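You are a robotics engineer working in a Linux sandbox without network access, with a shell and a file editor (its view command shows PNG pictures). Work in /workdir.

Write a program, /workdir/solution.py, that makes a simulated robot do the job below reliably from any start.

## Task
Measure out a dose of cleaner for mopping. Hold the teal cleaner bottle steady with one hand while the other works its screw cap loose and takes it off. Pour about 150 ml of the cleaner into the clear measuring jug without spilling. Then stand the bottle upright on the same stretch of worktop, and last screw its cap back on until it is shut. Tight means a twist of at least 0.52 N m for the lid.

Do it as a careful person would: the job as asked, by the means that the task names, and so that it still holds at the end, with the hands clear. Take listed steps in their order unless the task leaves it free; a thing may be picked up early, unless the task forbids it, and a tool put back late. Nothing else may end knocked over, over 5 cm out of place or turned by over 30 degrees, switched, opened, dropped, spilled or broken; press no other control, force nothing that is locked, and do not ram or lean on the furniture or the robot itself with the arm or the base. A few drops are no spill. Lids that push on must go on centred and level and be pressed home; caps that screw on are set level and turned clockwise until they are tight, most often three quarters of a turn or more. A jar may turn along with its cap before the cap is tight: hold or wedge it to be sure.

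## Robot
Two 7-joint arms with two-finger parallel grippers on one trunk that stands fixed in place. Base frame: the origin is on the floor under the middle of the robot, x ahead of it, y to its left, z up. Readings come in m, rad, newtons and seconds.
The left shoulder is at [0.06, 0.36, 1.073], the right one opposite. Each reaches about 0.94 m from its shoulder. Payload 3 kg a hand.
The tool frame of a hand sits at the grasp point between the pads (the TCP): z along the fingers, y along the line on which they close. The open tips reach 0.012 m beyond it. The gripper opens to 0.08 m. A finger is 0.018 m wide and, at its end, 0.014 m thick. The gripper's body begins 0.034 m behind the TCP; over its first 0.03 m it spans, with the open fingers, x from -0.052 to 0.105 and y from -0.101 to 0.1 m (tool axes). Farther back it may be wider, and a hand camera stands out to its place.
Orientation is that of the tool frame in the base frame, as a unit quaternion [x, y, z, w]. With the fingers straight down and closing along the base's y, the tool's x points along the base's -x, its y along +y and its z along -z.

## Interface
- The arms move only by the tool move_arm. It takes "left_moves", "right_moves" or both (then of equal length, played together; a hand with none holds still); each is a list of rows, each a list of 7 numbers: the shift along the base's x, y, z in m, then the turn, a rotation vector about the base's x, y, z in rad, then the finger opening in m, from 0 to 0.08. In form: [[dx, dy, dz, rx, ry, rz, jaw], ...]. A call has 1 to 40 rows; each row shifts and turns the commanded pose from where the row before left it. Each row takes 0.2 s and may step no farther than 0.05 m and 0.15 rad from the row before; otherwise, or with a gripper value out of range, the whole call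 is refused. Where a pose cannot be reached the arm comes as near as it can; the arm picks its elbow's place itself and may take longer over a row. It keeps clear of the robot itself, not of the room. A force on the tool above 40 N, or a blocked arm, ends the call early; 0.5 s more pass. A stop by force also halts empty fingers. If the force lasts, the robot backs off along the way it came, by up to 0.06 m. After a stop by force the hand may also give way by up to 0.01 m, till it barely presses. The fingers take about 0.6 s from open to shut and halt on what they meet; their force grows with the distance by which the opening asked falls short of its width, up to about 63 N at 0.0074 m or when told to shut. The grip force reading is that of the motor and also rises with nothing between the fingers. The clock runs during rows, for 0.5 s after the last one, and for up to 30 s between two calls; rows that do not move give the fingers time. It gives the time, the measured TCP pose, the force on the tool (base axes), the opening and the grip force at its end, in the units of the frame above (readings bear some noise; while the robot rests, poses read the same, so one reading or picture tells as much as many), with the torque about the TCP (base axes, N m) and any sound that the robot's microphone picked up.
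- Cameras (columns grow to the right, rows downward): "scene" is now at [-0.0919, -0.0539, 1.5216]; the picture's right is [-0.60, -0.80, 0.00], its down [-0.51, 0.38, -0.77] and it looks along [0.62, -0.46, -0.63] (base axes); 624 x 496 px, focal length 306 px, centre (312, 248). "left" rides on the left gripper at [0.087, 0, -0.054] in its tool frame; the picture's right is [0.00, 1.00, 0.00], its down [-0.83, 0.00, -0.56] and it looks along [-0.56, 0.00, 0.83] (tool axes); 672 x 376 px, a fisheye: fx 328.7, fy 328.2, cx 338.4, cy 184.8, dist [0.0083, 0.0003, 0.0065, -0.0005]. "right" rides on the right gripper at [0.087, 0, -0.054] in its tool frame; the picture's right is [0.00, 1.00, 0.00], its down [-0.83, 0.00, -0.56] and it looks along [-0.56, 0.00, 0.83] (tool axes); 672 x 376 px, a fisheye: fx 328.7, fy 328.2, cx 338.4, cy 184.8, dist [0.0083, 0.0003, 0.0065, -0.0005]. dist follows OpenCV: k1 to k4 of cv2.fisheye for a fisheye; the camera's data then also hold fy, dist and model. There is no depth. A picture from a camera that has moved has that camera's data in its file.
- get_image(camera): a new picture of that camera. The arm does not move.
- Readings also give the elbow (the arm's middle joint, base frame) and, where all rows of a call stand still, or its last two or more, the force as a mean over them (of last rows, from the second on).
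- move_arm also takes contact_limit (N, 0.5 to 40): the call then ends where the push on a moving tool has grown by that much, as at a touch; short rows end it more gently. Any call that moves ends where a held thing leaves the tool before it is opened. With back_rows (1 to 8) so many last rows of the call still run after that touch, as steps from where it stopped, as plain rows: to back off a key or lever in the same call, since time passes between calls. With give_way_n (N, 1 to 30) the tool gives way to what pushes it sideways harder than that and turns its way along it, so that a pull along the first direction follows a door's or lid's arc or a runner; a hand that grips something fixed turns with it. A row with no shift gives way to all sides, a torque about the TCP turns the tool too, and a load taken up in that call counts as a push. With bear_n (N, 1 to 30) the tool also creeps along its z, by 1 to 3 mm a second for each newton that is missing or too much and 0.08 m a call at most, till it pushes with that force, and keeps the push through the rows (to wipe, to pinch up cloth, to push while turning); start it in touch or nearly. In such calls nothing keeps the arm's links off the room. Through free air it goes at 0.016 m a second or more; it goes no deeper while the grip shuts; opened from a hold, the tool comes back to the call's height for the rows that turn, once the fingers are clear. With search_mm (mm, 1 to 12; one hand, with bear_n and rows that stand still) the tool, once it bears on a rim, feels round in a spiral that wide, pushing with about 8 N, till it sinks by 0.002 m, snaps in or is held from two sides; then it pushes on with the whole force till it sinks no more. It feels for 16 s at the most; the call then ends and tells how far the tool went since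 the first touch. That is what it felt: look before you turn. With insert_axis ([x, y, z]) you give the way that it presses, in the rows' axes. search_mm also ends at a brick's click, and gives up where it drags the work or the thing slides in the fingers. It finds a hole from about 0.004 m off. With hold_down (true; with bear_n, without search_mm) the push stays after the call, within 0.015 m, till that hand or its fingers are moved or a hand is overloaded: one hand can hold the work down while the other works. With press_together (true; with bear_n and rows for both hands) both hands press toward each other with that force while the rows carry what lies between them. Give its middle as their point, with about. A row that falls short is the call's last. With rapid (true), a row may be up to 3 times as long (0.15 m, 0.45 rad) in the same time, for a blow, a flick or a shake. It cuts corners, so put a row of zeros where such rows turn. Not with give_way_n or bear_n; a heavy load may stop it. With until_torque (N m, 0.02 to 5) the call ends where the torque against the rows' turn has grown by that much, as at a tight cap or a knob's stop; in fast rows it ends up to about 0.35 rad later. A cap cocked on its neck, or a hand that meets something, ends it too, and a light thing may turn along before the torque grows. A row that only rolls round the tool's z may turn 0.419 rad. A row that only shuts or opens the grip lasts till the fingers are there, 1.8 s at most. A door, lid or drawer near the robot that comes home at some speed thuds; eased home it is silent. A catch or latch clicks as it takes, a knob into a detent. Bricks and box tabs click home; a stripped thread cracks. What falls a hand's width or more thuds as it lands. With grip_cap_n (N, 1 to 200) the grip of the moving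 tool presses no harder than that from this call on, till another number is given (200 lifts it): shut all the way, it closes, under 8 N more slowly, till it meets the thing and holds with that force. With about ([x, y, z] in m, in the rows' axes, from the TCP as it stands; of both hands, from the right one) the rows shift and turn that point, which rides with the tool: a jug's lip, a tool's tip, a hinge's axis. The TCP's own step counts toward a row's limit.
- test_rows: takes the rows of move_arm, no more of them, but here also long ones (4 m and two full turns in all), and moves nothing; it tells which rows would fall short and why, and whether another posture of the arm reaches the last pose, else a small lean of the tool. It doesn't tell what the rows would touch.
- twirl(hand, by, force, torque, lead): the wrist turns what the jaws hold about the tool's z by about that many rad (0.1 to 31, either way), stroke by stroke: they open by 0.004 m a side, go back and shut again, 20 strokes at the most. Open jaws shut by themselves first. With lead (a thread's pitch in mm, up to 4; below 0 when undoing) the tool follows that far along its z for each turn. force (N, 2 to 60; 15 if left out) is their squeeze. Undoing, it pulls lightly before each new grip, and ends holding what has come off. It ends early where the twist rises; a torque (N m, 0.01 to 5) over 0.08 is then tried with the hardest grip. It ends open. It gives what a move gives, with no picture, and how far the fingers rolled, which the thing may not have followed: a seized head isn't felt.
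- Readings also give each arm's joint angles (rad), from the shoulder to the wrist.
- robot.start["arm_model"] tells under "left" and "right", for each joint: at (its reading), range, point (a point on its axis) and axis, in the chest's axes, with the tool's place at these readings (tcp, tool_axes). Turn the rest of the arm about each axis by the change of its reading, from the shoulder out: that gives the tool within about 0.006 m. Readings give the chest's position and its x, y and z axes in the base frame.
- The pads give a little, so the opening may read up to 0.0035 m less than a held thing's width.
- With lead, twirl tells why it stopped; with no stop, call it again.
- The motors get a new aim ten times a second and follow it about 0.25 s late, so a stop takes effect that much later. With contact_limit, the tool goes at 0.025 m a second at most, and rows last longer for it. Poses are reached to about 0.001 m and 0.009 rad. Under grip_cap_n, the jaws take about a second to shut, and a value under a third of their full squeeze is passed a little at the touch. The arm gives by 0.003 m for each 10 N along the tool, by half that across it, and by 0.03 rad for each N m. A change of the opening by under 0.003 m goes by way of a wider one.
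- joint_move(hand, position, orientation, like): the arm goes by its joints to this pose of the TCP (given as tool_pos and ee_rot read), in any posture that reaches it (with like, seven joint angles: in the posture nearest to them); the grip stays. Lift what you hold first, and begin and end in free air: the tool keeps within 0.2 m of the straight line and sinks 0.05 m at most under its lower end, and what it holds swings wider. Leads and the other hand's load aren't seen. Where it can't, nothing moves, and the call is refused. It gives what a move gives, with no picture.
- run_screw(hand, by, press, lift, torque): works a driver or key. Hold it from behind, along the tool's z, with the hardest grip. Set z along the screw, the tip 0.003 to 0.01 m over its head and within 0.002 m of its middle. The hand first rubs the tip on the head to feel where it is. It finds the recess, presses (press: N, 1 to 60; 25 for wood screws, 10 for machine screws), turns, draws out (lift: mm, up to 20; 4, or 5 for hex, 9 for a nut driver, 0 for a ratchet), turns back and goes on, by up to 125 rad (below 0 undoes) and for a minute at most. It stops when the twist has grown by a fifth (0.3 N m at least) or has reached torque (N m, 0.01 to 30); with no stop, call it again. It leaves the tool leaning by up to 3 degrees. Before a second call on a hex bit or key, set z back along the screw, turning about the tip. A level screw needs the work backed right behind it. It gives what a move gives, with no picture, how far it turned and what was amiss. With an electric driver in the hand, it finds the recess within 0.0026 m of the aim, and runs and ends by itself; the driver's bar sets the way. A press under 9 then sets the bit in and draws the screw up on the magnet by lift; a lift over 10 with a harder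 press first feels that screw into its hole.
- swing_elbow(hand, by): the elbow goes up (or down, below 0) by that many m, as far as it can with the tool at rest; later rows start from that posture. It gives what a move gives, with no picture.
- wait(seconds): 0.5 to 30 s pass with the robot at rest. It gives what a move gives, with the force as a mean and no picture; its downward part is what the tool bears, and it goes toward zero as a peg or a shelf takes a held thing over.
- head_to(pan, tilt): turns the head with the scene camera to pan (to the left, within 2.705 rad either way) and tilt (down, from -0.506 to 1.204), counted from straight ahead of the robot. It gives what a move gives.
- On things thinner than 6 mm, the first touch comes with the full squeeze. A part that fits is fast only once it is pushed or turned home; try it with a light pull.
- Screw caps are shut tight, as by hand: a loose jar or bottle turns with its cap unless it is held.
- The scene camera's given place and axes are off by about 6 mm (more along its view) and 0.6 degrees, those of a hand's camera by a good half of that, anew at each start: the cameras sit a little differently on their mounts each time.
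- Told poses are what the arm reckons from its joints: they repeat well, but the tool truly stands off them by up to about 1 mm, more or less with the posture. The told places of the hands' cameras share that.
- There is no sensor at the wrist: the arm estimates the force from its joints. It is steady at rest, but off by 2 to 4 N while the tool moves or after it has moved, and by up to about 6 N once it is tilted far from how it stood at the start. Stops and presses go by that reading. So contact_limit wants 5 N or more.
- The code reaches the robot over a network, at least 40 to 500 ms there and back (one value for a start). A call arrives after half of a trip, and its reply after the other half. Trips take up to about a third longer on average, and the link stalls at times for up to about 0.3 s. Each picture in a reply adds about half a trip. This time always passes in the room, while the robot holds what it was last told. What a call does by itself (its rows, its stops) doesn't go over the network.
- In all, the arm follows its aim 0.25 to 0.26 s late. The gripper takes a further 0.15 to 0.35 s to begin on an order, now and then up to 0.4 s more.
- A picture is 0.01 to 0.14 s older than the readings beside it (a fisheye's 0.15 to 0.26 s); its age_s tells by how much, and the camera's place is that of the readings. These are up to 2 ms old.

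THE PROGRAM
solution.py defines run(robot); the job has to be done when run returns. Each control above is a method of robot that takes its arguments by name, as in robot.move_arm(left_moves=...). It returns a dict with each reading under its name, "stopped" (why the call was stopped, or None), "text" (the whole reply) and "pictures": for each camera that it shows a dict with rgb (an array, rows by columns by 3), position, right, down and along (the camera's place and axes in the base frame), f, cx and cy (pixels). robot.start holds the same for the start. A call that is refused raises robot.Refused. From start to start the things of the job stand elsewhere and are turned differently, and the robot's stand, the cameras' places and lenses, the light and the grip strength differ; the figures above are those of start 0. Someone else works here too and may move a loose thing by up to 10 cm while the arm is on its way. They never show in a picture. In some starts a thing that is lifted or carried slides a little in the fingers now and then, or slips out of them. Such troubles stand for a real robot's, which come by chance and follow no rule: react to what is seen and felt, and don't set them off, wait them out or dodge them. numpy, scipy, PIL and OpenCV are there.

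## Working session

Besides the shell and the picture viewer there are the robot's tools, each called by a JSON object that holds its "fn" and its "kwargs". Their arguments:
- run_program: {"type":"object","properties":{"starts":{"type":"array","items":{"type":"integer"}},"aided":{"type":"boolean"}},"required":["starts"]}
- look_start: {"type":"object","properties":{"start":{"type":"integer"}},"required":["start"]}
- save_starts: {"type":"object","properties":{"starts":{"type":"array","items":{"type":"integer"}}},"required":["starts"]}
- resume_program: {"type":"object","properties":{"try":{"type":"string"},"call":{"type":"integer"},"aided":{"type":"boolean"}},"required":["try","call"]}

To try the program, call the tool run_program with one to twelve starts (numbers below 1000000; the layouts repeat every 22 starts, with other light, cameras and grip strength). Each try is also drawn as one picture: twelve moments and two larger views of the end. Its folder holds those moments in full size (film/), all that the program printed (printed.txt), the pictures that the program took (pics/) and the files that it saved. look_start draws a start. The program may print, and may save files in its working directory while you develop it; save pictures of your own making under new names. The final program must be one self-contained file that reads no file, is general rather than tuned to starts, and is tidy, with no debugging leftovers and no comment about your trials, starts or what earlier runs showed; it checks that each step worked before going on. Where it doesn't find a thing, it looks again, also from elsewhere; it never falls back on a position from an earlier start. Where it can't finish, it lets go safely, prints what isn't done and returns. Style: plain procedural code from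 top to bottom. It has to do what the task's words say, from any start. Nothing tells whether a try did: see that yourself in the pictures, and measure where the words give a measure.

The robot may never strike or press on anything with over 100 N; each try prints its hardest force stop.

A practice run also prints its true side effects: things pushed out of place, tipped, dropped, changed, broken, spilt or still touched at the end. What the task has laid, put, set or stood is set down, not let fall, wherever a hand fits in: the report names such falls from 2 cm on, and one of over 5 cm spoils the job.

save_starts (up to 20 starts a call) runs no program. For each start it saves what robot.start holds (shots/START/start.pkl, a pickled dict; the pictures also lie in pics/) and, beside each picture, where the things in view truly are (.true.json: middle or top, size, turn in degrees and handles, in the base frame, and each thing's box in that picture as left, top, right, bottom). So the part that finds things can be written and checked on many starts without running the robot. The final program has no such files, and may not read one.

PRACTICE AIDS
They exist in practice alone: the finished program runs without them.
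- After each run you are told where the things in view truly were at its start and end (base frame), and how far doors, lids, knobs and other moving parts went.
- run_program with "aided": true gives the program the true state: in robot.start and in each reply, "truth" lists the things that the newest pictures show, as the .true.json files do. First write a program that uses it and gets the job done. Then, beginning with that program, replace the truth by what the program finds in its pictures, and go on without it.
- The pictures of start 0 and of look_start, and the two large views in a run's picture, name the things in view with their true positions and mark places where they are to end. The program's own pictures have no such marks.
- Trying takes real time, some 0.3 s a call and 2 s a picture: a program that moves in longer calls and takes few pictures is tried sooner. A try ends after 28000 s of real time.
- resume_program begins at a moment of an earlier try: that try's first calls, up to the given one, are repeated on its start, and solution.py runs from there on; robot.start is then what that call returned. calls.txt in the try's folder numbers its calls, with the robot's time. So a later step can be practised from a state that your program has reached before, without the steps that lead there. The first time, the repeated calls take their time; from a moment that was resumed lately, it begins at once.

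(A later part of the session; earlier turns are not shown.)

```bash
cd /workdir; cat dev/p_plan.py; cat dev/harness.py; cat dev/build.py; cat dev/lib.py; cat dev/x7.py
```

```text
# ---------------------------------------------------------------- arms and the room

CAMERA = np.array([0.087, 0.0, -0.054])
CAMERA_DIP = 0.597
# Balls that cover a hand: x, y, z in tool axes, and radius.
HAND_BALLS = np.array([(0, 0.045, -0.008, 0.02), (0, -0.045, -0.008, 0.02), (0, 0, -0.004, 0.022),
                       (0, 0.068, -0.068, 0.039), (0, -0.068, -0.068, 0.039), (0, 0, -0.075, 0.042),
                       (0.087, 0, -0.054, 0.022), (0, 0, -0.13, 0.055), (0, 0, -0.2, 0.062)])
RADII = np.r_[HAND_BALLS[:, 3], 0.07, 0.055, 0.07, 0.07, 0.075, 0.075, 0.075, 0.085, 0.08, 0.08, 0.08, 0.08]
JUG_REACH = 0.108       # from the jug's axis to the end of its handle
FREE_DEPTH = 0.275      # behind this, the worktop is taken to be full of other things
CAP_GRIP = 0.241        # height of the TCP on the cap, over the bottle's foot
BODY_GRIP = 0.105       # height of the TCP on the body
BODY_BACK = 0.018       # the short fingers hold the bottle this far from its axis
STAND_OFF = 0.07        # the holding hand comes in from this far
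HOVER = 0.045           # the hand for the cap comes down from this far
NECK = 0.016
MOUTH = 0.248
LIFT = 0.02             # the open bottle is carried this high
# The lip's way into the pour: tilt in degrees, distance short of the jug's axis, height over the worktop.
LIP_WAY = np.array([(0, 0.19, MOUTH + LIFT), (15, 0.155, 0.278), (30, 0.115, 0.284), (45, 0.077, 0.281),
                    (55, 0.048, 0.271), (65, 0.025, 0.25), (75, 0.015, 0.218), (82, 0.016, 0.198),
                    (92, 0.018, 0.187)])


def other(hand):
    return HANDS[hand == "left"]


def wrap(angle, period=2 * np.pi):
    return (angle + period / 2) % period - period / 2


def carried(axes, vector):
    return (axes @ np.asarray(vector)[..., None])[..., 0]


def hand_axes(azimuth, pitch, side):
    """Tool axes for fingers that point along azimuth and pitch; side 1 has the camera above, -1 below."""
    azimuth, pitch, side = (v[..., None] for v in np.broadcast_arrays(azimuth, pitch, side))
    z = level(azimuth[..., 0]) * np.cos(pitch) - UP * np.sin(pitch)
    y = level(azimuth[..., 0] - np.pi / 2) * side
    return np.stack([np.cross(y, z), y, z], -1)


def chain(arm, q):
    """TCP, tool axes, and a point and the axis of each joint, for rows of joint angles."""
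    axes, shift = np.tile(np.eye(3), (len(q), 1, 1)), np.tile(arm["chest"], (len(q), 1))
    points, spins = [], []
    for i, (point, axis) in enumerate(zip(arm["point"], arm["axis"])):
        points.append(axes @ point + shift)
        spins.append(axes @ axis)
        cross = np.cross(np.eye(3), axis / np.linalg.norm(axis))
        angle = (q[:, i] - arm["at"][i])[:, None, None]
        axes = axes @ (np.eye(3) + np.sin(angle) * cross + (1 - np.cos(angle)) * (cross @ cross))
        shift = points[-1] - axes @ point
    return axes @ arm["tcp"] + shift, axes @ arm["tool_axes"].T, np.stack(points, 1), np.stack(spins, 1)


def solve(arm, q, tcp, axes, rounds):
    """Joint angles near q for these poses, eased away from their limits, and the error that is left."""
    low, high = arm["range"].T
    for k in range(rounds + 1):
        at, now, points, spins = chain(arm, q)
        error = np.c_[tcp - at, 0.3 * Rotation.from_matrix(axes @ now.swapaxes(1, 2)).as_rotvec()]
        if k == rounds:
            return q, np.linalg.norm(error, axis=1)
        columns = np.concatenate([np.cross(spins, at[:, None] - points), 0.3 * spins], 2)
        jacobian = columns.swapaxes(1, 2)
        ease = -0.15 * ((2 * q - low - high) / (high - low)) ** 5 * (k < rounds - 2)
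        wanted = (error - carried(jacobian, ease))[..., None]
        step = ease + (columns @ np.linalg.solve(jacobian @ columns + 2e-4 * np.eye(6), wanted))[..., 0]
        q = np.clip(q + step * np.minimum(1, 0.5 / (np.abs(step).max(1, keepdims=True) + 1e-9)), low, high)


def hand_balls(tcp, axes):
    return tcp[..., None, :] + HAND_BALLS[:, :3] @ axes.swapaxes(-1, -2)


def arm_balls(arm, q):
    """Centres of balls that cover the arm, in the order of RADII."""
    tcp, axes, points, spins = chain(arm, q.reshape(-1, 7))
    shoulder, elbow, wrist = points[:, 1], points[:, 3], points[:, 5]
    flank = wrist + 0.075 * arm["axis"][0, 2] * spins[:, 5]
    bulges = [flank, flank - 0.12 * arm["axis"][0, 2] * spins[:, 4], elbow + 0.06 * spins[:, 3],
              elbow - 0.06 * spins[:, 3], shoulder + 0.07 * spins[:, 1], shoulder - 0.07 * spins[:, 1]]
    links = [wrist, (2 * wrist + elbow) / 3, (wrist + 2 * elbow) / 3, elbow, (elbow + shoulder) / 2, shoulder]
    return np.concatenate([hand_balls(tcp, axes), np.stack(bulges + links, 1)], 1).reshape(q.shape[:-1] + (-1, 3))


def on_worktop(room, points):
    """Distance from the worktop's left end, depth behind its front edge and height over it."""
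    d = points - room["corner"]
    return d @ level(room["inward"] - np.pi / 2), d @ level(room["inward"]), d[..., 2]


def free_depth(room, along):
    """How far back the worktop is free: deeper where the jug or the bottle stands."""
    free = FREE_DEPTH
    for thing, more in ((room["jug"], 0.0), (room["bottle"], 0.08)):
        its_along, its_depth, _ = on_worktop(room, thing)
        free = np.maximum(free, its_depth + more - 0.7 * np.maximum(np.abs(along - its_along) - 0.1, 0))
    return free


def clearance(room, balls, bottle=None, other_arm=None):
    """The least room that an arm's balls have from the furniture, the jug, the bottle and the other arm."""
    def beyond(a, b):
        return np.hypot(np.maximum(a, 0), np.maximum(b, 0)) + np.minimum(np.maximum(a, b), 0)

    radii = RADII[:balls.shape[-2]]
    along, depth, height = on_worktop(room, balls)
    gaps = [along + 0.22, 0.58 - depth, beyond(-depth, height), beyond(free_depth(room, along) - depth, height - 0.245)]
    stands = [(room["jug"], JUG_REACH, JUG_HEIGHT)]
    if bottle is not None:
        stands += [(foot, *size) for foot in np.atleast_2d(bottle) for size in ((0.05, 0.17), (0.022, 0.251))]
    for foot, radius, top in stands:
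        gaps.append(beyond(np.linalg.norm((balls - foot)[..., :2], axis=-1) - radius, balls[..., 2] - foot[2] - top))
    if other_arm is not None:
        for centres in other_arm.reshape(-1, len(RADII), 3):
            gaps.append((np.linalg.norm(balls[..., None, :] - centres, axis=-1) - RADII).min(-1) - 0.015)
    return (np.min(gaps, 0) - radii).min(-1)


def cramped(gap):
    """A cost that rises as room runs out; what would touch is ruled out."""
    return np.clip(1 - gap / 0.05, 0, None) ** 2 + 100.0 * (gap < 0)


def strain(arm, q):
    """A cost for joints near their limits, a stretched elbow and a straight wrist."""
    low, high = arm["range"].T
    near = np.c_[np.minimum(q - low, high - q) / 0.6, (q[:, 3] - 0.45) / 0.7, np.abs(q[:, 5]) / 0.6]
    return 2 * (np.clip(1 - near, 0, None) ** 2).sum(1)


def best_ways(arm, room, tcps, axes, costs, bottle=None, other_arm=None, start=None):
    """Ranks ways (rows of poses) by how well the arm follows them: a list of (cost, index, joint angles).

    Without start, each way is tried from several postures.
    """
    shoulder = arm["chest"] + arm["point"][1]
    wrists = tcps - 0.207 * axes[..., 2]
    rough = costs + cramped(clearance(room, hand_balls(tcps, axes), bottle, other_arm).min(1))
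    rough += 100.0 * (np.linalg.norm(wrists - shoulder, axis=-1).max(1) > 0.805)
    index = np.argsort(rough)[:min(400, np.sum(rough < 100))]
    if not len(index):
        return []
    if start is None:
        seeds = np.array([(0, 0.3, 0, 1.7, j5, 1.2, j7) for j5 in (-1.5, 1.5) for j7 in (-2.3, 0.7)])
        index, q = np.repeat(index, len(seeds)), np.tile(seeds, (len(index), 1))
        aim = wrists[index, 0] - shoulder
        q[:, 0] = np.arctan2(aim[:, 1], aim[:, 0]) * arm["axis"][0, 2]
    else:
        q = np.tile(start, (len(index), 1))
    joints, worst = np.zeros((len(q), 0, 7)), np.zeros(len(q))
    for k in range(tcps.shape[1]):
        last = q
        q, error = solve(arm, q, tcps[index, k], axes[index, k], 7 if k else 30)
        balls = arm_balls(arm, q)
        fellow = (np.linalg.norm(balls - shoulder * [1, -1, 1], axis=-1) - RADII).min(1) - 0.145
        cost = strain(arm, q) + cramped(np.minimum(clearance(room, balls, bottle, other_arm), fellow))
        keep = (error < 0.003) & (cost < 100) & ((np.abs(q - last).max(1) < 1.2) | (k == 0))
        joints = np.concatenate([joints, q[:, None]], 1)[keep]
        index, q, worst = index[keep], q[keep], np.maximum(worst, cost)[keep]
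        if not len(index):
            return []
    total = worst + costs[index]
    return [(total[i], index[i], joints[i]) for i in np.argsort(total)]


# ---------------------------------------------------------------- planning the job

def hold_pose(foot, azimuth):
    """TCP and tool axes that hold the upright bottle from its narrow side."""
    axes = hand_axes(azimuth, 0.0, 1)
    return foot + BODY_GRIP * UP - BODY_BACK * axes[..., 2], axes


def pour_pose(jug, heading, tilt):
    """The bottle's foot, and its turn from upright, when tilted (degrees) along heading over the jug."""
    short, height = (np.interp(tilt, LIP_WAY[:, 0], LIP_WAY[:, k]) for k in (1, 2))
    tip = turn(np.radians(tilt) * level(heading + np.pi / 2))
    lip = jug - short * level(heading) + height * UP
    return lip - carried(tip, MOUTH * UP + NECK * level(heading)), tip


def carry_way(room, spot, azimuth, heading, roll, count=6):
    """Feet and azimuths of the upright bottle from over its spot to where the pour begins, well clear of the jug."""
    centre = room["jug"] + LIFT * UP
    begin, end = spot - room["jug"], pour_pose(room["jug"], heading, 0)[0] - centre
    least = np.minimum(np.linalg.norm(begin, axis=-1, keepdims=True), 0.195)
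    swing = wrap(heading + roll * np.pi / 2 - azimuth)
    line = [(begin + share * (end - begin), azimuth + share * swing) for share in np.linspace(0, 1, count)]
    return [(centre + foot * np.maximum(least / np.linalg.norm(foot, axis=-1, keepdims=True), 1), turned)
            for foot, turned in line]


def pour_way(room, spot, azimuth, heading, roll):
    """Poses of the holding hand from the bottle's spot into the pour."""
    poses = [hold_pose(*stand) for stand in carry_way(room, spot, azimuth, heading, roll)]
    grip, upright = hold_pose(np.zeros(3), heading + roll * np.pi / 2)
    for tilt in (25, 50, 70, 90):
        foot, tip = pour_pose(room["jug"], heading, tilt)
        poses.append((foot + carried(tip, grip), tip @ upright))
    return poses


def stacked(poses):
    return np.stack([p[0] for p in poses], -2), np.stack([p[1] for p in poses], -3)


def from_shoulder(arm, points):
    """Azimuth of these points as seen from the arm's shoulder."""
    aim = points - arm["chest"] - arm["point"][1]
    return np.arctan2(aim[..., 1], aim[..., 0])


def cap_ways(arm, room, spots, other_arm=None):
    """Ways down onto the cap of a bottle at these spots, with the wrist in the middle of its range."""
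    axes = hand_axes(from_shoulder(arm, spots) + np.pi / 4 * arm["axis"][0, 2], np.pi / 2, -1)
    poses = [(spots + (CAP_GRIP + over) * UP, axes) for over in (HOVER, 0.0)]
    return best_ways(arm, room, *stacked(poses), np.zeros(len(spots)), other_arm=other_arm)


def passing(a, b, point):
    """How near the lines from a to b come to a point."""
    way, to = b - a, point - a
    share = np.clip(np.sum(way * to, -1) / (np.sum(way * way, -1) + 1e-9), 0, 1)
    return np.linalg.norm(to - share[..., None] * way, axis=-1)


def watch_ways(arm, room, plan, pouring):
    """Poses from which this hand's camera sees jug and lip past the pouring arm, whose balls are given."""
    heading = plan["heading"]
    feet = np.array([foot for foot, _ in carry_way(room, plan["spot"], 0.0, heading, plan["roll"], 16)])
    around, dip, far, aside, side = grid(np.radians(np.arange(0, 360, 12)), [0.35, 0.5, 0.65, 0.8], [0.29, 0.33, 0.38],
                                         [-0.55, 0.55], [-1, 1]).T
    eye = room["jug"] + 0.09 * UP + far[:, None] * (np.sin(dip)[:, None] * UP - np.cos(dip)[:, None] * level(around))
    axes = hand_axes(around, dip - side * CAMERA_DIP, side)
    axes = turn(aside[:, None] * carried(axes, (-np.cos(CAMERA_DIP), 0, -np.sin(CAMERA_DIP)))) @ axes
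    tcp = eye - carried(axes, CAMERA)
    leaning = [pour_pose(room["jug"], heading, tilt) for tilt in (15, 30, 45, 60, 75)]
    body = np.vstack([foot + np.linspace(0.02, 0.22, 6)[:, None] * tip[:, 2] for foot, tip in leaning])
    blockers, sizes = np.vstack([pouring[-2], pouring[-1], body[-6:-1]]), np.r_[RADII, RADII, [0.045] * 5]
    sight = (passing(eye[:, None], room["jug"] + 0.02 * UP, blockers) - sizes).min(1)
    swept = np.vstack([body, *[feet + height * UP for height in (0.1, 0.16, 0.22)]])
    apart = (np.linalg.norm(hand_balls(tcp, axes)[:, :, None] - swept, axis=-1).min(2) - HAND_BALLS[:, 3]).min(1) - 0.065
    along, depth, _ = on_worktop(room, tcp)
    costs = (cramped(sight - 0.04) + cramped(apart) + 0.5 * np.abs(np.cos(around - heading)) + 12 * (dip - 0.45) ** 2
             + 5 * (far - 0.29) + 0.3 * ((along > 0.72) | (depth < 0.04)))
    return best_ways(arm, room, tcp[:, None], axes[:, None], costs, feet, pouring)


def least_costs(ways):
    """For each index among these ranked ways, its least cost and its joint angles."""
    return {index: (cost, q) for cost, index, q in ways[::-1]}


def holding_plans(arms, room, holder, spots, held):
    """For each heading from which this hand can pour, its best ways to get there from one of the spots."""
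    headings, rolls = grid(room["inward"] + np.radians(np.arange(-150, 151, 10)), [-1, 1]).T
    ends = pour_pose(room["jug"], headings, 0)[0]
    along, depth, _ = on_worktop(room, ends)
    exposed = 2.0 * ((depth < 0.045) | (along > 0.72)) + 100.0 * (depth > free_depth(room, along) - 0.05)
    tipping = pour_way(room, ends - LIFT * UP, headings, headings, rolls)[-5:]
    pouring = least_costs(best_ways(arms[holder], room, *stacked(tipping), exposed))
    capping = {0: (0.0, None)} if held else least_costs(cap_ways(arms[other(holder)], room, spots))
    if not pouring or not capping:
        return []
    choices = grid(sorted(capping), sorted(pouring), [0] if held else [-0.8, -0.4, 0, 0.4, 0.8])
    place, way = choices[:, :2].astype(int).T
    spot, end, heading, roll = spots[place], ends[way], headings[way], rolls[way]
    azimuth = np.full(len(spot), held[1]) if held else heading + roll * np.pi / 2 - choices[:, 2]
    costs = (np.array([capping[i][0] + pouring[k][0] for i, k in zip(place, way)])
             + 100.0 * (passing(spot, end, room["jug"]) < 0.1) + 0.1 * np.abs(wrap(heading + roll * np.pi / 2 - azimuth))
             + 0.3 * np.linalg.norm(spot - room["bottle"], axis=1) + 2.0 * np.linalg.norm(end - spot, axis=1))
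    tcp, axes = hold_pose(spot, azimuth)
    poses = [(tcp - STAND_OFF * axes[..., 2], axes), (tcp, axes)] + pour_way(room, spot, azimuth, heading, roll)
    ways = least_costs(best_ways(arms[holder], room, *stacked(poses[2:] if held else poses), costs, start=held and held[0]))
    ranked = sorted(ways, key=lambda i: ways[i][0])
    return [dict(cost=ways[i][0], joints=ways[i][1], holder=holder, capper=other(holder), spot=spot[i],
                 azimuth=azimuth[i], heading=heading[i], roll=roll[i])
            for k in pouring for i in [i for i in ranked if way[i] == k][:4]]


def plan_job(arms, room, holders=HANDS, held=None):
    """Ranks plans: the hand that holds, the spot where the bottle is opened and shut, and the way to pour.

    With held (joint angles and azimuth) the bottle is in the hand already and keeps its spot.
    """
    bottle, jug = room["bottle"], room["jug"]
    places = grid(np.arange(0.09, 0.69, 0.03), [0.08, 0.12, 0.16])
    spots = room["corner"] + places[:, :1] * level(room["inward"] - np.pi / 2) + places[:, 1:] * level(room["inward"])
    spots = spots[(passing(bottle, spots, jug) > min(0.165, np.linalg.norm(bottle - jug) - 0.003))
                  & (np.linalg.norm(spots - jug, axis=1) > 0.18)]
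    plans = [plan for holder in holders for plan in holding_plans(arms, room, holder, bottle[None] if held else spots, held)]
    whole = []
    for plan in sorted(plans, key=lambda plan: plan["cost"]):
        if len(whole) >= 4 and plan["cost"] > min(p["cost"] for p in whole) - 0.3:
            break
        arm, balls = arms[plan["capper"]], arm_balls(arms[plan["holder"]], plan["joints"])
        capping = [(0.0, 0, [None])] if held else cap_ways(arm, room, plan["spot"][None], balls[:2])
        watching = capping and watch_ways(arm, room, plan, balls)
        if watching:
            cost = plan["cost"] + 0.5 * capping[0][0] + 0.5 * watching[0][0]
            whole.append(dict(plan, cost=cost, over_cap=capping[0][2][0], watch=watching[0][2][0]))
    return sorted(whole, key=lambda plan: plan["cost"])


def plan_fetch(arms, room, foot, yaw, plan):
    """The hand and the way that take the bottle by its cap to the planned spot and, if they can, turn it."""
    needed = wrap(plan["azimuth"] - yaw, np.pi)
    options = []
    for hand, arm in arms.items():
        aside, pitch, by = grid(np.radians(np.arange(-180, 180, 20)), np.radians([90, 70, 50, 30]),
                                [needed, needed - np.copysign(np.pi, needed), 0.0]).T
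        azimuth = from_shoulder(arm, foot) + aside
        poses = [(foot + share * (plan["spot"] - foot) + CAP_GRIP * UP + 0 * by[:, None],
                  hand_axes(azimuth + max(0, 1.25 * share - 0.25) * by, pitch, -1)) for share in np.linspace(0, 1, 6)]
        ends = [(tcp - HOVER * axes[..., 2], axes) for tcp, axes in (poses[0], poses[-1])]
        tcps, axes = stacked(ends[:1] + poses + ends[1:])
        unturned = np.abs(wrap(by - needed, np.pi)) > 0.1
        costs = 0.1 * np.abs(by) + 0.6 * (np.pi / 2 - pitch) + 2.0 * unturned + 0.05 * np.abs(aside)
        costs += 100.0 * (unturned & (np.linalg.norm(plan["spot"] - foot) < 0.03))
        for cost, i, joints in best_ways(arm, room, tcps, axes, costs)[:1]:
            options.append(dict(cost=cost, hand=hand, joints=joints, tcps=tcps[i], axes=axes[i]))
    return min(options, key=lambda option: option["cost"], default=None)


def parking(arm, room, q, bottle, other_arm):
    """Joint angles, near q, with the hand high up and out of the way of the other arm's balls."""
    azimuth, far, high = grid(np.radians(np.arange(-90, 91, 15)), [0.3, 0.38, 0.46], [0.27, 0.36]).T
    tcp = arm["chest"] + arm["point"][1] + far[:, None] * level(azimuth) + high[:, None] * UP
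    costs = np.linalg.norm(tcp - chain(arm, q[None])[0], axis=1)
    ways = best_ways(arm, room, tcp[:, None], hand_axes(azimuth, np.pi / 2, -1)[:, None], costs, bottle, other_arm)
    return ways[0][2][0] if ways else None


def route(arm, room, start, goal, bottle, other_arm, seed=0):
    """Corners of a free way through joint space from start to goal, or None."""
    def gaps(q):
        balls = arm_balls(arm, q)
        hand = balls[..., :len(HAND_BALLS), :]
        own = np.minimum(np.linalg.norm((hand - balls[..., -1:, :])[..., :2], axis=-1) - 0.17, hand[..., 0] - 0.1)
        return np.minimum(clearance(room, balls, bottle, other_arm), np.minimum(own, hand[..., 2] - room["corner"][2]).min(-1))

    random = np.random.default_rng(seed)
    share = np.linspace(0, 1, 9)[1:, None]
    ends = gaps(np.array([start, goal]))
    ramp = np.minimum(np.minimum(ends[0] + np.linspace(0, 0.2, 24), ends[1] + np.linspace(0.2, 0, 24)), 0.025)
    best = start + np.array([[1 / 3], [2 / 3]]) * (goal - start)
    if not seed and (gaps(np.linspace(start, goal, 25)[1:]) > ramp - 0.003).all():
        return [start, goal]
    for count, spread in [(700, 0.6)] + [(150, spread) for spread in (0.4, 0.3, 0.25, 0.2, 0.15, 0.15, 0.1, 0.1)]:
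        noise = 0.7 * random.normal(size=(count, 1, 7)) + 0.7 * random.normal(size=(count, 2, 7))
        vias = np.clip(best + noise * np.linspace(0, spread, count)[:, None, None], *(arm["range"] + [0.1, -0.1]).T)
        corners = np.concatenate([np.tile(start, (count, 1, 1)), vias, np.tile(goal, (count, 1, 1))], 1)
        legs = np.diff(corners, axis=1)
        gap = gaps((corners[:, :-1, None] + share * legs[:, :, None]).reshape(count, 24, 7))
        lack = np.maximum(ramp - gap, 0).max(1)
        costs = np.linalg.norm(legs, axis=-1).sum(1) + 4 * (np.clip(1 - gap / 0.06, 0, None) ** 2).mean(1)
        costs += lack * 15 / spread
        best, short = vias[costs.argmin()], lack[costs.argmin()]
    return [start, *best, goal] if short < 0.012 else None


# ================= development harness
import pickle, sys, traceback, base64, zlib
import builtins
TRACE = []
def print(*a, **k): TRACE.append(' '.join(str(x) for x in a))
np.set_printoptions(precision=4, suppress=True, linewidth=200)
def note(*a):
    print('   ', *[np.round(x, 4) if isinstance(x, (float, np.floating, np.ndarray)) else {k: np.round(v, 2).tolist() if not isinstance(v, str) else v for k, v in x.items()} if isinstance(x, dict) else x for x in a])
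class Proxy:
    def __init__(s, robot):
        s.r = robot; s.start = robot.start; s.Refused = robot.Refused; s.n = 0; s.log = []; s.calls = []; s.last = robot.start; s.job = None
    seen = {}
    def news(s, r):
        tr = {t['name']: t for t in r.get('truth') or []}; o = ''
        for n in ('cleaner bottle', 'lid', 'measuring jug'):
            if n in tr:
                c = np.array(tr[n]['centre']) - (0.0183 * level(np.radians(tr[n]['yaw'])) if n[0] == 'm' else 0)
                x = ' |%s %s y%d t%d' % (n[0], np.round(c, 3), tr[n]['yaw'], tr[n]['tilt'])
                if s.seen.get(n) != x: o += x
                s.seen[n] = x
        return o
    def __getattr__(s, name):
        f = getattr(s.r, name)
        def g(**k):
            who = '<'.join(x.name for x in traceback.extract_stack()[-2:-7:-1] if x.name not in ('send', '<listcomp>', 'run', 'g', 'move', 'look', 'attempt', '<genexpr>', '<module>', '_run_code', '_run_module_code', 'run_path'))
            s.n += 1
            try: r = f(**k)
            except s.Refused as e:
                print('#%d REFUSED' % s.n, name, who, str(e)[:300]); raise
            if name == 'test_rows': print('#%d test' % s.n, r['text'][:300]); return r
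            if name == 'get_image':
                cam = k['camera']; p = r['pictures'][cam]
                tr = {t['name']: t for t in r.get('truth') or []}
                j = s.job
                s.log.append(dict(n=s.n, cam=cam, who=who, pic={a: b for a, b in p.items() if a != 'rgb'}, png=cv2.imencode('.png', p['rgb'])[1], truth=tr,
                                  read={a: b for a, b in s.last.items() if a not in ('pictures', 'arm_model', 'truth')},
                                  mounts=j.mounts, cap_in=j.cap_in, room=dict(getattr(j, 'room', {})), yaw=getattr(j, 'yaw', None)))
                o = s.news(r)
                print('#%d pic' % s.n, cam, who, o)
                return r
            s.last = r; s.calls.append(dict(n=s.n, name=name, who=who, args=k, **{a: b for a, b in r.items() if a not in ('pictures',)}))
            h = k.get('hand') or ('left' if 'left_moves' in k else 'right' if 'right_moves' in k else None)
            if name == 'joint_move' and not r['stopped']:
                o = s.news(r); d = np.abs(np.array(r[h + '_joint angles']) - k['like']).max()
                if o or d > 0.15: print('#%d jm' % s.n, h, who, 'posture off %.2f' % d, o)
            else:
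                print('#%d' % s.n, name, who, 't%.1f' % r['t'], *([h[0], r[h + '_tool_pos'], 'F', r[h + '_wrist_force'], 'Tz', r[h + '_torque'][2], 'g', r[h + '_finger_gap']] if h else []),
                      *[(x, str(r[x])[:130]) for x in r if not x.startswith(('left', 'right', 'chest', 'head', 'stopped ')) and x not in ('text', 't', 'truth', 'pictures') and r[x] is not None], s.news(r))
            return r
        return g
real_run, real_begin, real_attempt = run, begin, attempt
def begin(robot):
    if RESUME:
        job = SimpleNamespace(**pickle.loads(zlib.decompress(base64.b64decode(RESUME)))); job.robot = robot; job.now = robot.start; robot.n = job.n
        if 't' not in job.now: robot.job = job; send(job, 'wait', seconds=0.5)
    else: job = real_begin(robot)
    robot.job = job
    return job
def attempt(job, *steps):
    for step in steps:
        if not real_attempt(job, step): return False
        job.n = job.robot.n
        print('=== done', step.__name__, 'at call', job.n)
        pickle.dump({k: v for k, v in vars(job).items() if k not in ('robot', 'now')}, open('state_%s.pkl' % step.__name__, 'wb'))
    return True
def run(robot):
    p = Proxy(robot)
    TRACE.clear()
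    try:
        if DEV_STEPS is None: real_run(p)
        else: attempt(begin(p), *DEV_STEPS)
    except Exception:
        print('CRASH', traceback.format_exc()[-900:])
    pickle.dump(p.log, open('log.pkl', 'wb')); pickle.dump(p.calls, open('calls.pkl', 'wb'))
    open('trace.txt', 'w').write('\n'.join(TRACE) + '\n')
    builtins.print('ml', [round(float(l.split()[2])) for l in TRACE if l.strip().startswith('POUR')], '|', *[l[-300:] for l in TRACE if l.startswith(('Could', 'Not', 'CRASH'))])
"""build.py [steps expr] [state file] [extra file]"""
import sys,pickle,base64,zlib
s=''.join(open('dev/'+f).read() for f in('p_see.py','p_plan.py','p_job.py'))
if len(sys.argv)>1:
    st=''
    if len(sys.argv)>2 and sys.argv[2]!='-':
        d=pickle.load(open(sys.argv[2],'rb')); print('resume at call',d['n'])
        d.pop('empty',None)
        st=base64.b64encode(zlib.compress(pickle.dumps(d))).decode()
    s+=open('dev/harness.py').read()
    if len(sys.argv)>3: s+=open(sys.argv[3]).read()
    s+='\nRESUME=%r\nDEV_STEPS=%s\n'%(st,sys.argv[1])
open('solution.py','w').write(s); compile(s,'s','exec')
import sys,time,pickle,glob; sys.path.insert(0,'.')
exec(''.join(open('/workdir/dev/'+f).read() for f in('p_see.py','p_plan.py','p_job.py')).replace('    return best[3]\n','    pic["dbg"] = best[:3], best[3]; return best[3]\n'))
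from PIL import Image
np.set_printoptions(precision=4,suppress=True,linewidth=200)
def logs(run):
    L=pickle.load(open(glob.glob(f'/workdir/runs/{run}*/log.pkl')[0],'rb')); out={}
    for e in L:
        p=develop(dict(e['pic'],rgb=cv2.imdecode(e['png'],1))); c=e['cam']
        if c in HANDS:
            tcp=np.array(e['read'][c+'_tool_pos']); R=Rotation.from_quat(e['read'][c+'_ee_rot']).as_matrix()
            p['position']=p['position']+R@e['mounts'][c]; p['tool']=tcp,R
            if e['cap_in']==c: p['cap']=tcp,R
        p['e']=e; out[e['n']]=p
    return out
def tr(p,name):
    t=p['e']['truth'][name]; c=np.array([*t['centre'][:2],0.91])
    return (c-0.0183*level(np.radians(t['yaw'])) if name[0]=='m' else c),np.radians(t['yaw'])
def show(p,pts=(),box=None,sc=3,mask=None):
    im=p['rgb'].copy()
    if mask is not None: im[mask>0]=im[mask>0]*0.5+np.array([120,0,0])
    x0,y0,x1,y1=box or (0,0,im.shape[1],im.shape[0])
    im=cv2.resize(im[y0:y1,x0:x1],None,fx=sc,fy=sc,interpolation=cv2.INTER_CUBIC)
    for P,col in zip(pts,[(255,0,0),(0,200,0),(255,255,0),(255,0,255),(0,255,255)]*9):
        for u in (project(p,P) if P.shape[-1]==3 else P).reshape(-1,2):
            cv2.circle(im,(int(((u[0]-x0+.5)*sc-.5)*16),int(((u[1]-y0+.5)*sc-.5)*16)),16,col,-1,cv2.LINE_AA,4)
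    return im
def save(ims,cols=9):
    h=max(i.shape[0] for i in ims); w=max(i.shape[1] for i in ims)
    ims=[np.pad(i,((0,h-i.shape[0]),(0,w-i.shape[1]),(0,0))) for i in ims]; cols=min(cols,len(ims))
    ims+= [0*ims[0]]*(-len(ims)%cols)
    Image.fromarray(np.vstack([np.hstack(ims[k:k+cols]) for k in range(0,len(ims),cols)])).save('/workdir/m0.png')
def near_edge(p):
    """independent depth: bright line / step at the near edge of the surface, over the front edge of the floor"""
    f,d=p['dbg']; e=p['position']-f; ring=level(np.arctan2(e[1],e[0])+np.linspace(-0.7,0.7,60))
    hs=np.arange(-0.004,d+0.006,0.0001)
    pts=f+(LIQUID_RADIUS+FLARE*hs[:,None,None])*ring+hs[:,None,None]*UP
    prof=np.nanmean(sample(p,p['colour'].mean(-1),pts),1); g=np.gradient(prof)
    h0=hs[np.argmin(np.where(hs<0.004,g,9))]; w=(np.abs(hs-d)<0.005)&(hs>0.004)
    if not w.any(): return 0,0
    h1=hs[np.argmax(np.where(w,g,-9))]; h2=hs[np.argmax(np.where(w&(hs<h1+0.002),prof,-9))]
    V=lambda h:round(1e6*np.pi*h*(LIQUID_RADIUS+FLARE*h/2)**2)
    return V(h1-h0),V(h2-h0)
def exp(job):
    h = job.plan['holder']; tcp, axes = pose(job, h)
    set_jaw(job, h, OPEN)
    for up, out, tip in [(0,0,0),(-0.01,0,0),(-0.022,0,0),(-0.035,0.005,0),(0,0.012,0),(0,0.008,0.17),(-0.015,0.01,0.2),(0,0.012,-0.1),(0.01,0.003,0),(0,0,0)]:
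        A = axes @ turn([0, tip, 0]); p = tcp - A @ [up, 0, out]
        move(job, h, [(p, A)], step=0.01, contact_limit=8)
        f = held_pose(job)
        print('Not', (up,out,tip), None if f is None else (f - job.gripped_at).round(4), '\n')
```

```bash
cd /workdir; ls runs/024_start108 runs/024_start108/film; cut -c1-330 runs/024_start108/trace.txt | sed -n 1,200p | head -90
```

```text
runs/024_start108:
calls.pkl
calls.txt
film
film.png
log.pkl
pics
printed.txt
solution.py
state_let_go.pkl
state_stand_bottle.pkl
state_survey.pkl
state_take_cap_off.pkl
state_take_hold.pkl
trace.txt

runs/024_start108/film:
00_0s.png
01_11s.png
02_18s.png
03_30s.png
04_36s.png
05_47s.png
06_55s.png
07_113s.png
08_128s.png
09_144s.png
10_152s.png
11_169s.png
    survey [0.6322 0.2433 0.9083] 0.7442 [0.5256 0.449  0.9083] 0.003 [ 0.7902 -0.1052  0.9083] 0.6513 0.5526 0.7446 0.3171
=== done survey at call 0
    {'cost': 1.4, 'holder': 'left', 'capper': 'right', 'spot': [0.61, 0.03, 0.91], 'azimuth': 0.88, 'heading': -0.7, 'roll': 1.0}
#1 jm right travel<make_room<fetch<take_hold posture off 0.03  |c [0.634 0.245 1.034] y41 t0 |l [0.634 0.245 1.149] y41 t0 |m [ 0.794 -0.11   0.982] y13 t0
#3 pic left check_bottle<fetch<take_hold 
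#4 pic scene check_bottle<fetch<take_hold 
    bottle [0.6336 0.2451 0.9083] 39.7016 0.0023
#5 move_arm fetch<take_hold t12.0 l [0.6336, 0.2456, 1.1942] F [-0.3, 0.3, -0.2] Tz -0.02 g 0.08 
#6 move_arm fetch<take_hold t14.6 l [0.6338, 0.2449, 1.1494] F [-1.6, 1.3, -0.5] Tz -0.02 g 0.08 
#7 move_arm set_jaw<grip<fetch<take_hold t18.3 l [0.6339, 0.2452, 1.1495] F [-1.0, 1.7, 0.2] Tz 0.01 g 0.0386 
#8 move_arm shift<fetch<take_hold t19.6 l [0.6339, 0.2451, 1.1542] F [-0.5, -0.2, -9.7] Tz -0.14 g 0.0386  |c [0.634 0.245 1.039] y41 t0 |l [0.634 0.245 1.154] y41 t0
#9 move_arm fetch<take_hold t24.4 l [0.6061, 0.029, 1.1606] F [-1.2, -0.9, -8.2] Tz -0.02 g 0.0384  |c [0.606 0.028 1.045] y48 t0 |l [0.606 0.029 1.161] y48 t0
#10 move_arm shift<set_down<fetch t27.3 l [0.6065, 0.0289, 1.1497] F [-2.7, -0.2, -5.9] Tz 0.0 g 0.0384  |c [0.606 0.028 1.034] y48 t0 |l [0.606 0.029 1.15 ] y48 t0
#11 move_arm set_jaw<fetch<take_hold t28.5 l [0.6066, 0.0288, 1.1491] F [-1.4, 0.1, -0.5] Tz 0.0 g 0.08  |c [0.606 0.027 1.034] y48 t0 |l [0.606 0.027 1.149] y48 t0
#12 move_arm shift<fetch<take_hold t29.8 l [0.6057, 0.0293, 1.1941] F [-2.4, 0.2, -0.2] Tz -0.15 g 0.08 
#13 pic left check_bottle<fetch<take_hold 
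#14 pic scene check_bottle<fetch<take_hold 
    bottle [0.6067 0.028  0.9083] 47.8045 0.0009
#21 pic right check_bottle<take_hold 
#22 pic left check_bottle<take_hold 
    bottle [0.6062 0.027  0.9083] 47.3191 0.0011
#23 move_arm grip_body<take_hold t43.8 l [0.546, -0.0384, 1.014] F [4.2, 0.8, -0.5] Tz -0.35 g 0.08 
#24 move_arm grip_body<take_hold t47.4 l [0.5937, 0.0141, 1.013] F [3.6, -0.1, 0.8] Tz -0.46 g 0.08 
#25 move_arm set_jaw<grip<grip_body<take_hold t49.3 l [0.5941, 0.0138, 1.0132] F [3.1, 0.1, 1.5] Tz -0.47 g 0.0595 
#26 pic left held_pose<grip_body<take_hold 
=== done take_hold at call 26
#27 move_arm take_cap_off t51.7 r [0.6061, 0.0268, 1.1949] F [-1.1, 1.0, -0.1] Tz 0.19 g 0.08 
#28 pic right take_cap_off 
#29 move_arm take_cap_off t55.0 r [0.6059, 0.0275, 1.1939] F [0.1, 0.2, 0.6] Tz 0.05 g 0.08 
#30 pic right take_cap_off 
    top [0.6055 0.0276 0.9094]
#31 move_arm take_cap_off t57.1 r [0.6057, 0.0267, 1.196] F [0.1, 0.1, -0.9] Tz 0.01 g 0.08  |l [0.606 0.027 1.15 ] y48 t0
#32 move_arm take_cap_off t59.6 r [0.6054, 0.0275, 1.1499] F [-0.5, 0.6, 0.4] Tz 0.25 g 0.08 
#33 move_arm set_jaw<unscrew<take_cap_off t60.4 r [0.6055, 0.0274, 1.15] F [0.1, 0.7, 0.2] Tz 0.22 g 0.08 
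#34 twirl unscrew<take_cap_off t112.8 r [0.606, 0.0284, 1.1616] F [-0.9, -0.3, 0.1] Tz 0.26 g 0.039 ('stopped', 'it has come off its thread and is still held') ('fingers rolled', '-8.901') ('strokes', '6')  |c [0.607 0.029 1.034] y49 t0 |l [0.606 0.028 1.158] y45 t0
#35 move_arm set_jaw<grip<unscrew<take_cap_off t113.6 r [0.606, 0.0284, 1.1616] F [-0.7, -0.3, 0.2] Tz 0.24 g 0.039 
#36 move_arm shift<unscrew<take_cap_off t116.1 r [0.6055, 0.0277, 1.2065] F [-1.3, -0.1, -0.6] Tz 0.27 g 0.039  |l [0.606 0.028 1.203] y45 t0
#37 pic right unscrew<take_cap_off 
    neck [0.6051 0.0296 0.9083]
=== done take_cap_off at call 37
    {'cost': 1.24, 'holder': 'left', 'capper': 'right', 'spot': [0.61, 0.03, 0.91], 'azimuth': 0.83, 'heading': -0.7, 'roll': 1.0}
#38 jm right travel<prepare_pour<measure_out posture off 0.01  |l [ 0.614 -0.035  1.263] y-4 t12
#39 jm right travel<prepare_pour<measure_out posture off 0.03  |l [ 0.611 -0.095  1.33 ] y-50 t24
#40 jm right travel<prepare_pour<measure_out posture off 0.05  |l [ 0.614 -0.116  1.267] y-95 t35
#41 jm right travel<prepare_pour<measure_out posture off 0.07  |l [ 0.614 -0.14   1.216] y-138 t49
#42 jm right travel<prepare_pour<measure_out posture off 0.00  |l [ 0.615 -0.168  1.175] y-165 t63
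#43 jm right travel<prepare_pour<measure_out posture off 0.01  |l [ 0.63  -0.203  1.119] y179 t83
#44 joint_move travel<prepare_pour<measure_out t130.9 r [0.6454, -0.2575, 1.0624] F [-0.9, 0.5, -0.6] Tz -0.1 g 0.0242 ('stopped', 'stopped (right hand): the held thing left the tool; the commanded pose is now the measured one') ('heard', 'thud')  |l [ 0.563 -0.491  0.922] y-127 t179
Could not measure out: the right arm was stopped on its way.
=== done stand_bottle at call 44
#45 jm right travel<screw_cap_on posture off 0.01  |l [ 0.564 -0.492  0.922] y-132 t180
#52 move_arm screw_cap_on t144.2 r [0.6057, 0.0278, 1.2068] F [-0.8, -0.8, -0.4] Tz 0.19 g 0.0008 
#53 pic right screw_cap_on 
    neck [0.605  0.0292 0.9083]
#54 move_arm screw_cap_on t145.4 r [0.606, 0.0285, 1.1727] F [-1.7, -0.3, -0.3] Tz 0.12 g 0.0008 
#55 move_arm screw_cap_on t148.7 r [0.606, 0.0284, 1.1703] F [-0.4, -0.6, 1.1] Tz 0.19 g 0.0006 ('stopped', "stopped in row 14 (right hand): the force on the tool changed by as much as was asked; the commanded pose now lies on the row's li") 
#56 move_arm set_jaw<screw_cap_on t149.5 r [0.6059, 0.0284, 1.1703] F [-0.7, -0.9, 0.5] Tz 0.15 g 0.0008 
#57 twirl screw_cap_on t151.5 r [0.6058, 0.0284, 1.1703] F [-1.0, -0.9, 0.5] Tz 0.17 g 0.0008 ('stopped', 'the jaws are shut, and hold nothing') ('fingers rolled', '0.0') ('strokes', '0') 
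#58 move_arm set_jaw<unscrew<screw_cap_on t152.3 r [0.6058, 0.0284, 1.1703] F [-1.0, -1.1, 0.6] Tz 0.17 g 0.0008 
#59 twirl unscrew<screw_cap_on t154.3 r [0.6058, 0.0284, 1.1703] F [-1.4, -1.2, 0.3] Tz 0.19 g 0.0008 ('stopped', 'the jaws are shut, and hold nothing') ('fingers rolled', '0.0') ('strokes', '0') 
#60 twirl unscrew<screw_cap_on t156.4 r [0.6058, 0.0284, 1.1703] F [-1.6, -0.8, 0.7] Tz 0.13 g 0.0008 ('stopped', 'the jaws are shut, and hold nothing') ('fingers rolled', '0.0') ('strokes', '0') 
#61 twirl unscrew<screw_cap_on t158.4 r [0.6058, 0.0284, 1.1703] F [-1.6, -0.7, 0.6] Tz 0.12 g 0.0008 ('stopped', 'the jaws are shut, and hold nothing') ('fingers rolled', '0.0') ('strokes', '0') 
Could not screw cap on: the cap does not come off.
#62 move_arm set_jaw<let_go t160.0 r [0.6058, 0.0284, 1.1702] F [-1.2, -0.5, 0.7] Tz 0.1 g 0.0798 
#63 move_arm shift<let_go t163.5 r [0.6055, 0.028, 1.2397] F [-0.7, -0.3, -1.5] Tz 0.09 g 0.0798 
#64 move_arm set_jaw<let_go t164.8 l [0.5941, 0.0144, 1.0126] F [3.1, -0.1, 1.8] Tz -0.46 g 0.08 
#65 move_arm shift<let_go t169.2 l [0.534, -0.0516, 1.0125] F [1.6, 1.2, 1.8] Tz -0.66 g 0.08 
#66 pic right check_bottle<let_go 
#67 pic left check_bottle<let_go 
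    bottle [0.6072 0.0312 0.9083] 52.7679 0.0029
=== done let_go at call 67
The jug holds about 0 ml of cleaner.
Not done: the dose is not measured out.
Not done: the cap is not on tight.
```

```bash
cd /workdir; cut -c1-400 runs/024_start106/trace.txt | tail -32; cat runs/024_start106/printed.txt | tail -20
```

```text
#85 move_arm shift<set_down<stand_bottle t221.4 l [0.596, 0.0268, 1.0145] F [-0.3, -3.6, -1.3] Tz 0.38 g 0.059 ('stopped', "stopped in row 22 (left hand): the force on the tool changed by as much as was asked; the commanded pose now lies on the row's lin")  |c [0.615 0.038 1.034] y29 t0
#86 move_arm set_jaw<stand_bottle<measure_out t223.0 l [0.596, 0.0269, 1.0147] F [-1.3, -3.2, 2.5] Tz 0.43 g 0.0799 
#87 wait stand_bottle<measure_out t224.6 
#88 move_arm shift<stand_bottle<measure_out t226.2 l [0.5349, -0.0073, 1.0133] F [-0.9, -1.2, 1.9] Tz 0.23 g 0.0799 
#89 pic left check_bottle<stand_bottle<measure_out 
    bottle [0.6169 0.0362 0.9095] 27.0129 0.0053
#90 move_arm grip_body<stand_bottle t227.3 l [0.5387, -0.0051, 1.0149] F [-0.9, -1.8, 1.8] Tz 0.19 g 0.0799  |l [ 0.603 -0.225  1.134] y-142 t33
#91 move_arm grip_body<stand_bottle t230.9 l [0.6007, 0.0289, 1.0136] F [-1.3, -1.8, 1.8] Tz 0.21 g 0.0799  |l [ 0.603 -0.224  1.134] y-142 t33
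#92 move_arm set_jaw<grip<grip_body t232.6 l [0.6007, 0.0289, 1.0138] F [-0.7, -1.9, 0.5] Tz 0.17 g 0.0598  |c [0.616 0.037 1.034] y29 t0
#93 pic left held_pose<grip_body<stand_bottle 
=== done measure_out at call 93
=== done stand_bottle at call 93
#94 jm right travel<screw_cap_on posture off 0.01  |l [ 0.612 -0.098  1.238] y-70 t18
#95 jm right travel<screw_cap_on posture off 0.03  |l [ 0.586 -0.006  1.294] y-21 t11
#96 jm right travel<screw_cap_on posture off 0.02  |c [0.616 0.038 1.034] y29 t0 |l [0.612 0.036 1.202] y21 t1
#97 move_arm screw_cap_on t240.2 r [0.6111, 0.0362, 1.2061] F [3.6, -1.2, -2.2] Tz 0.03 g 0.0389  |c [0.616 0.037 1.034] y29 t0 |l [0.611 0.036 1.203] y21 t0
#98 pic right screw_cap_on 
    neck [0.6173 0.0375 0.9095]
#99 move_arm screw_cap_on t241.5 r [0.6159, 0.0367, 1.1726] F [3.4, 0.4, -1.7] Tz 0.14 g 0.0389  |l [0.616 0.037 1.169] y21 t0
#100 move_arm screw_cap_on t245.9 r [0.6155, 0.0371, 1.1556] F [4.2, 0.7, 1.4] Tz 0.19 g 0.0389  |l [0.616 0.037 1.153] y21 t0
#101 move_arm set_jaw<screw_cap_on t247.2 r [0.6153, 0.0369, 1.1557] F [4.5, 2.0, 2.2] Tz -0.06 g 0.0385 
#102 twirl screw_cap_on t274.7 r [0.6152, 0.0401, 1.1533] F [4.0, 5.8, -2.3] Tz 0.08 g 0.0587 ('stopped', 'the twist at the wrist rose to the torque asked for') ('fingers rolled', '4.451') ('strokes', '4')  |c [0.617 0.034 1.035] y24 t2 |l [0.615 0.03  1.151] y105 t2
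=== done screw_cap_on at call 102
#103 move_arm set_jaw<let_go t276.3 r [0.6131, 0.0448, 1.1536] F [2.2, 9.3, -3.4] Tz -0.07 g 0.0792  |c [0.616 0.031 1.036] y24 t3 |l [0.613 0.025 1.151] y105 t4
#104 move_arm shift<let_go t277.4 r [0.6139, 0.0448, 1.1537] F [3.3, 1.9, -2.7] Tz -0.03 g 0.0799 ('stopped', "stopped in row 1 (right hand): the force on the tool changed by as much as was asked; the commanded pose now lies on the row's lin")  |c [0.616 0.032 1.036] y24 t4 |l [0.614 0.024 1.151] y105 t4
#105 move_arm set_jaw<let_go t278.6 l [0.5995, 0.0233, 1.0147] F [0.2, -1.7, 3.1] Tz 0.13 g 0.0794  |c [0.616 0.031 1.036] y24 t4
#106 move_arm shift<let_go t283.0 l [0.5181, -0.0161, 1.0141] F [0.7, -2.0, 1.4] Tz 0.36 g 0.0794  |c [0.616 0.031 1.036] y24 t3 |l [0.614 0.024 1.151] y105 t3
#107 pic right check_bottle<let_go 
#108 pic left check_bottle<let_go 
    bottle [0.6167 0.0259 0.9095] 17.5328 0.0116
=== done let_go at call 108
The jug holds about 146 ml of cleaner.
ml [0, 0, 0, 4, 20, 49, 87, 134, 146] |
```

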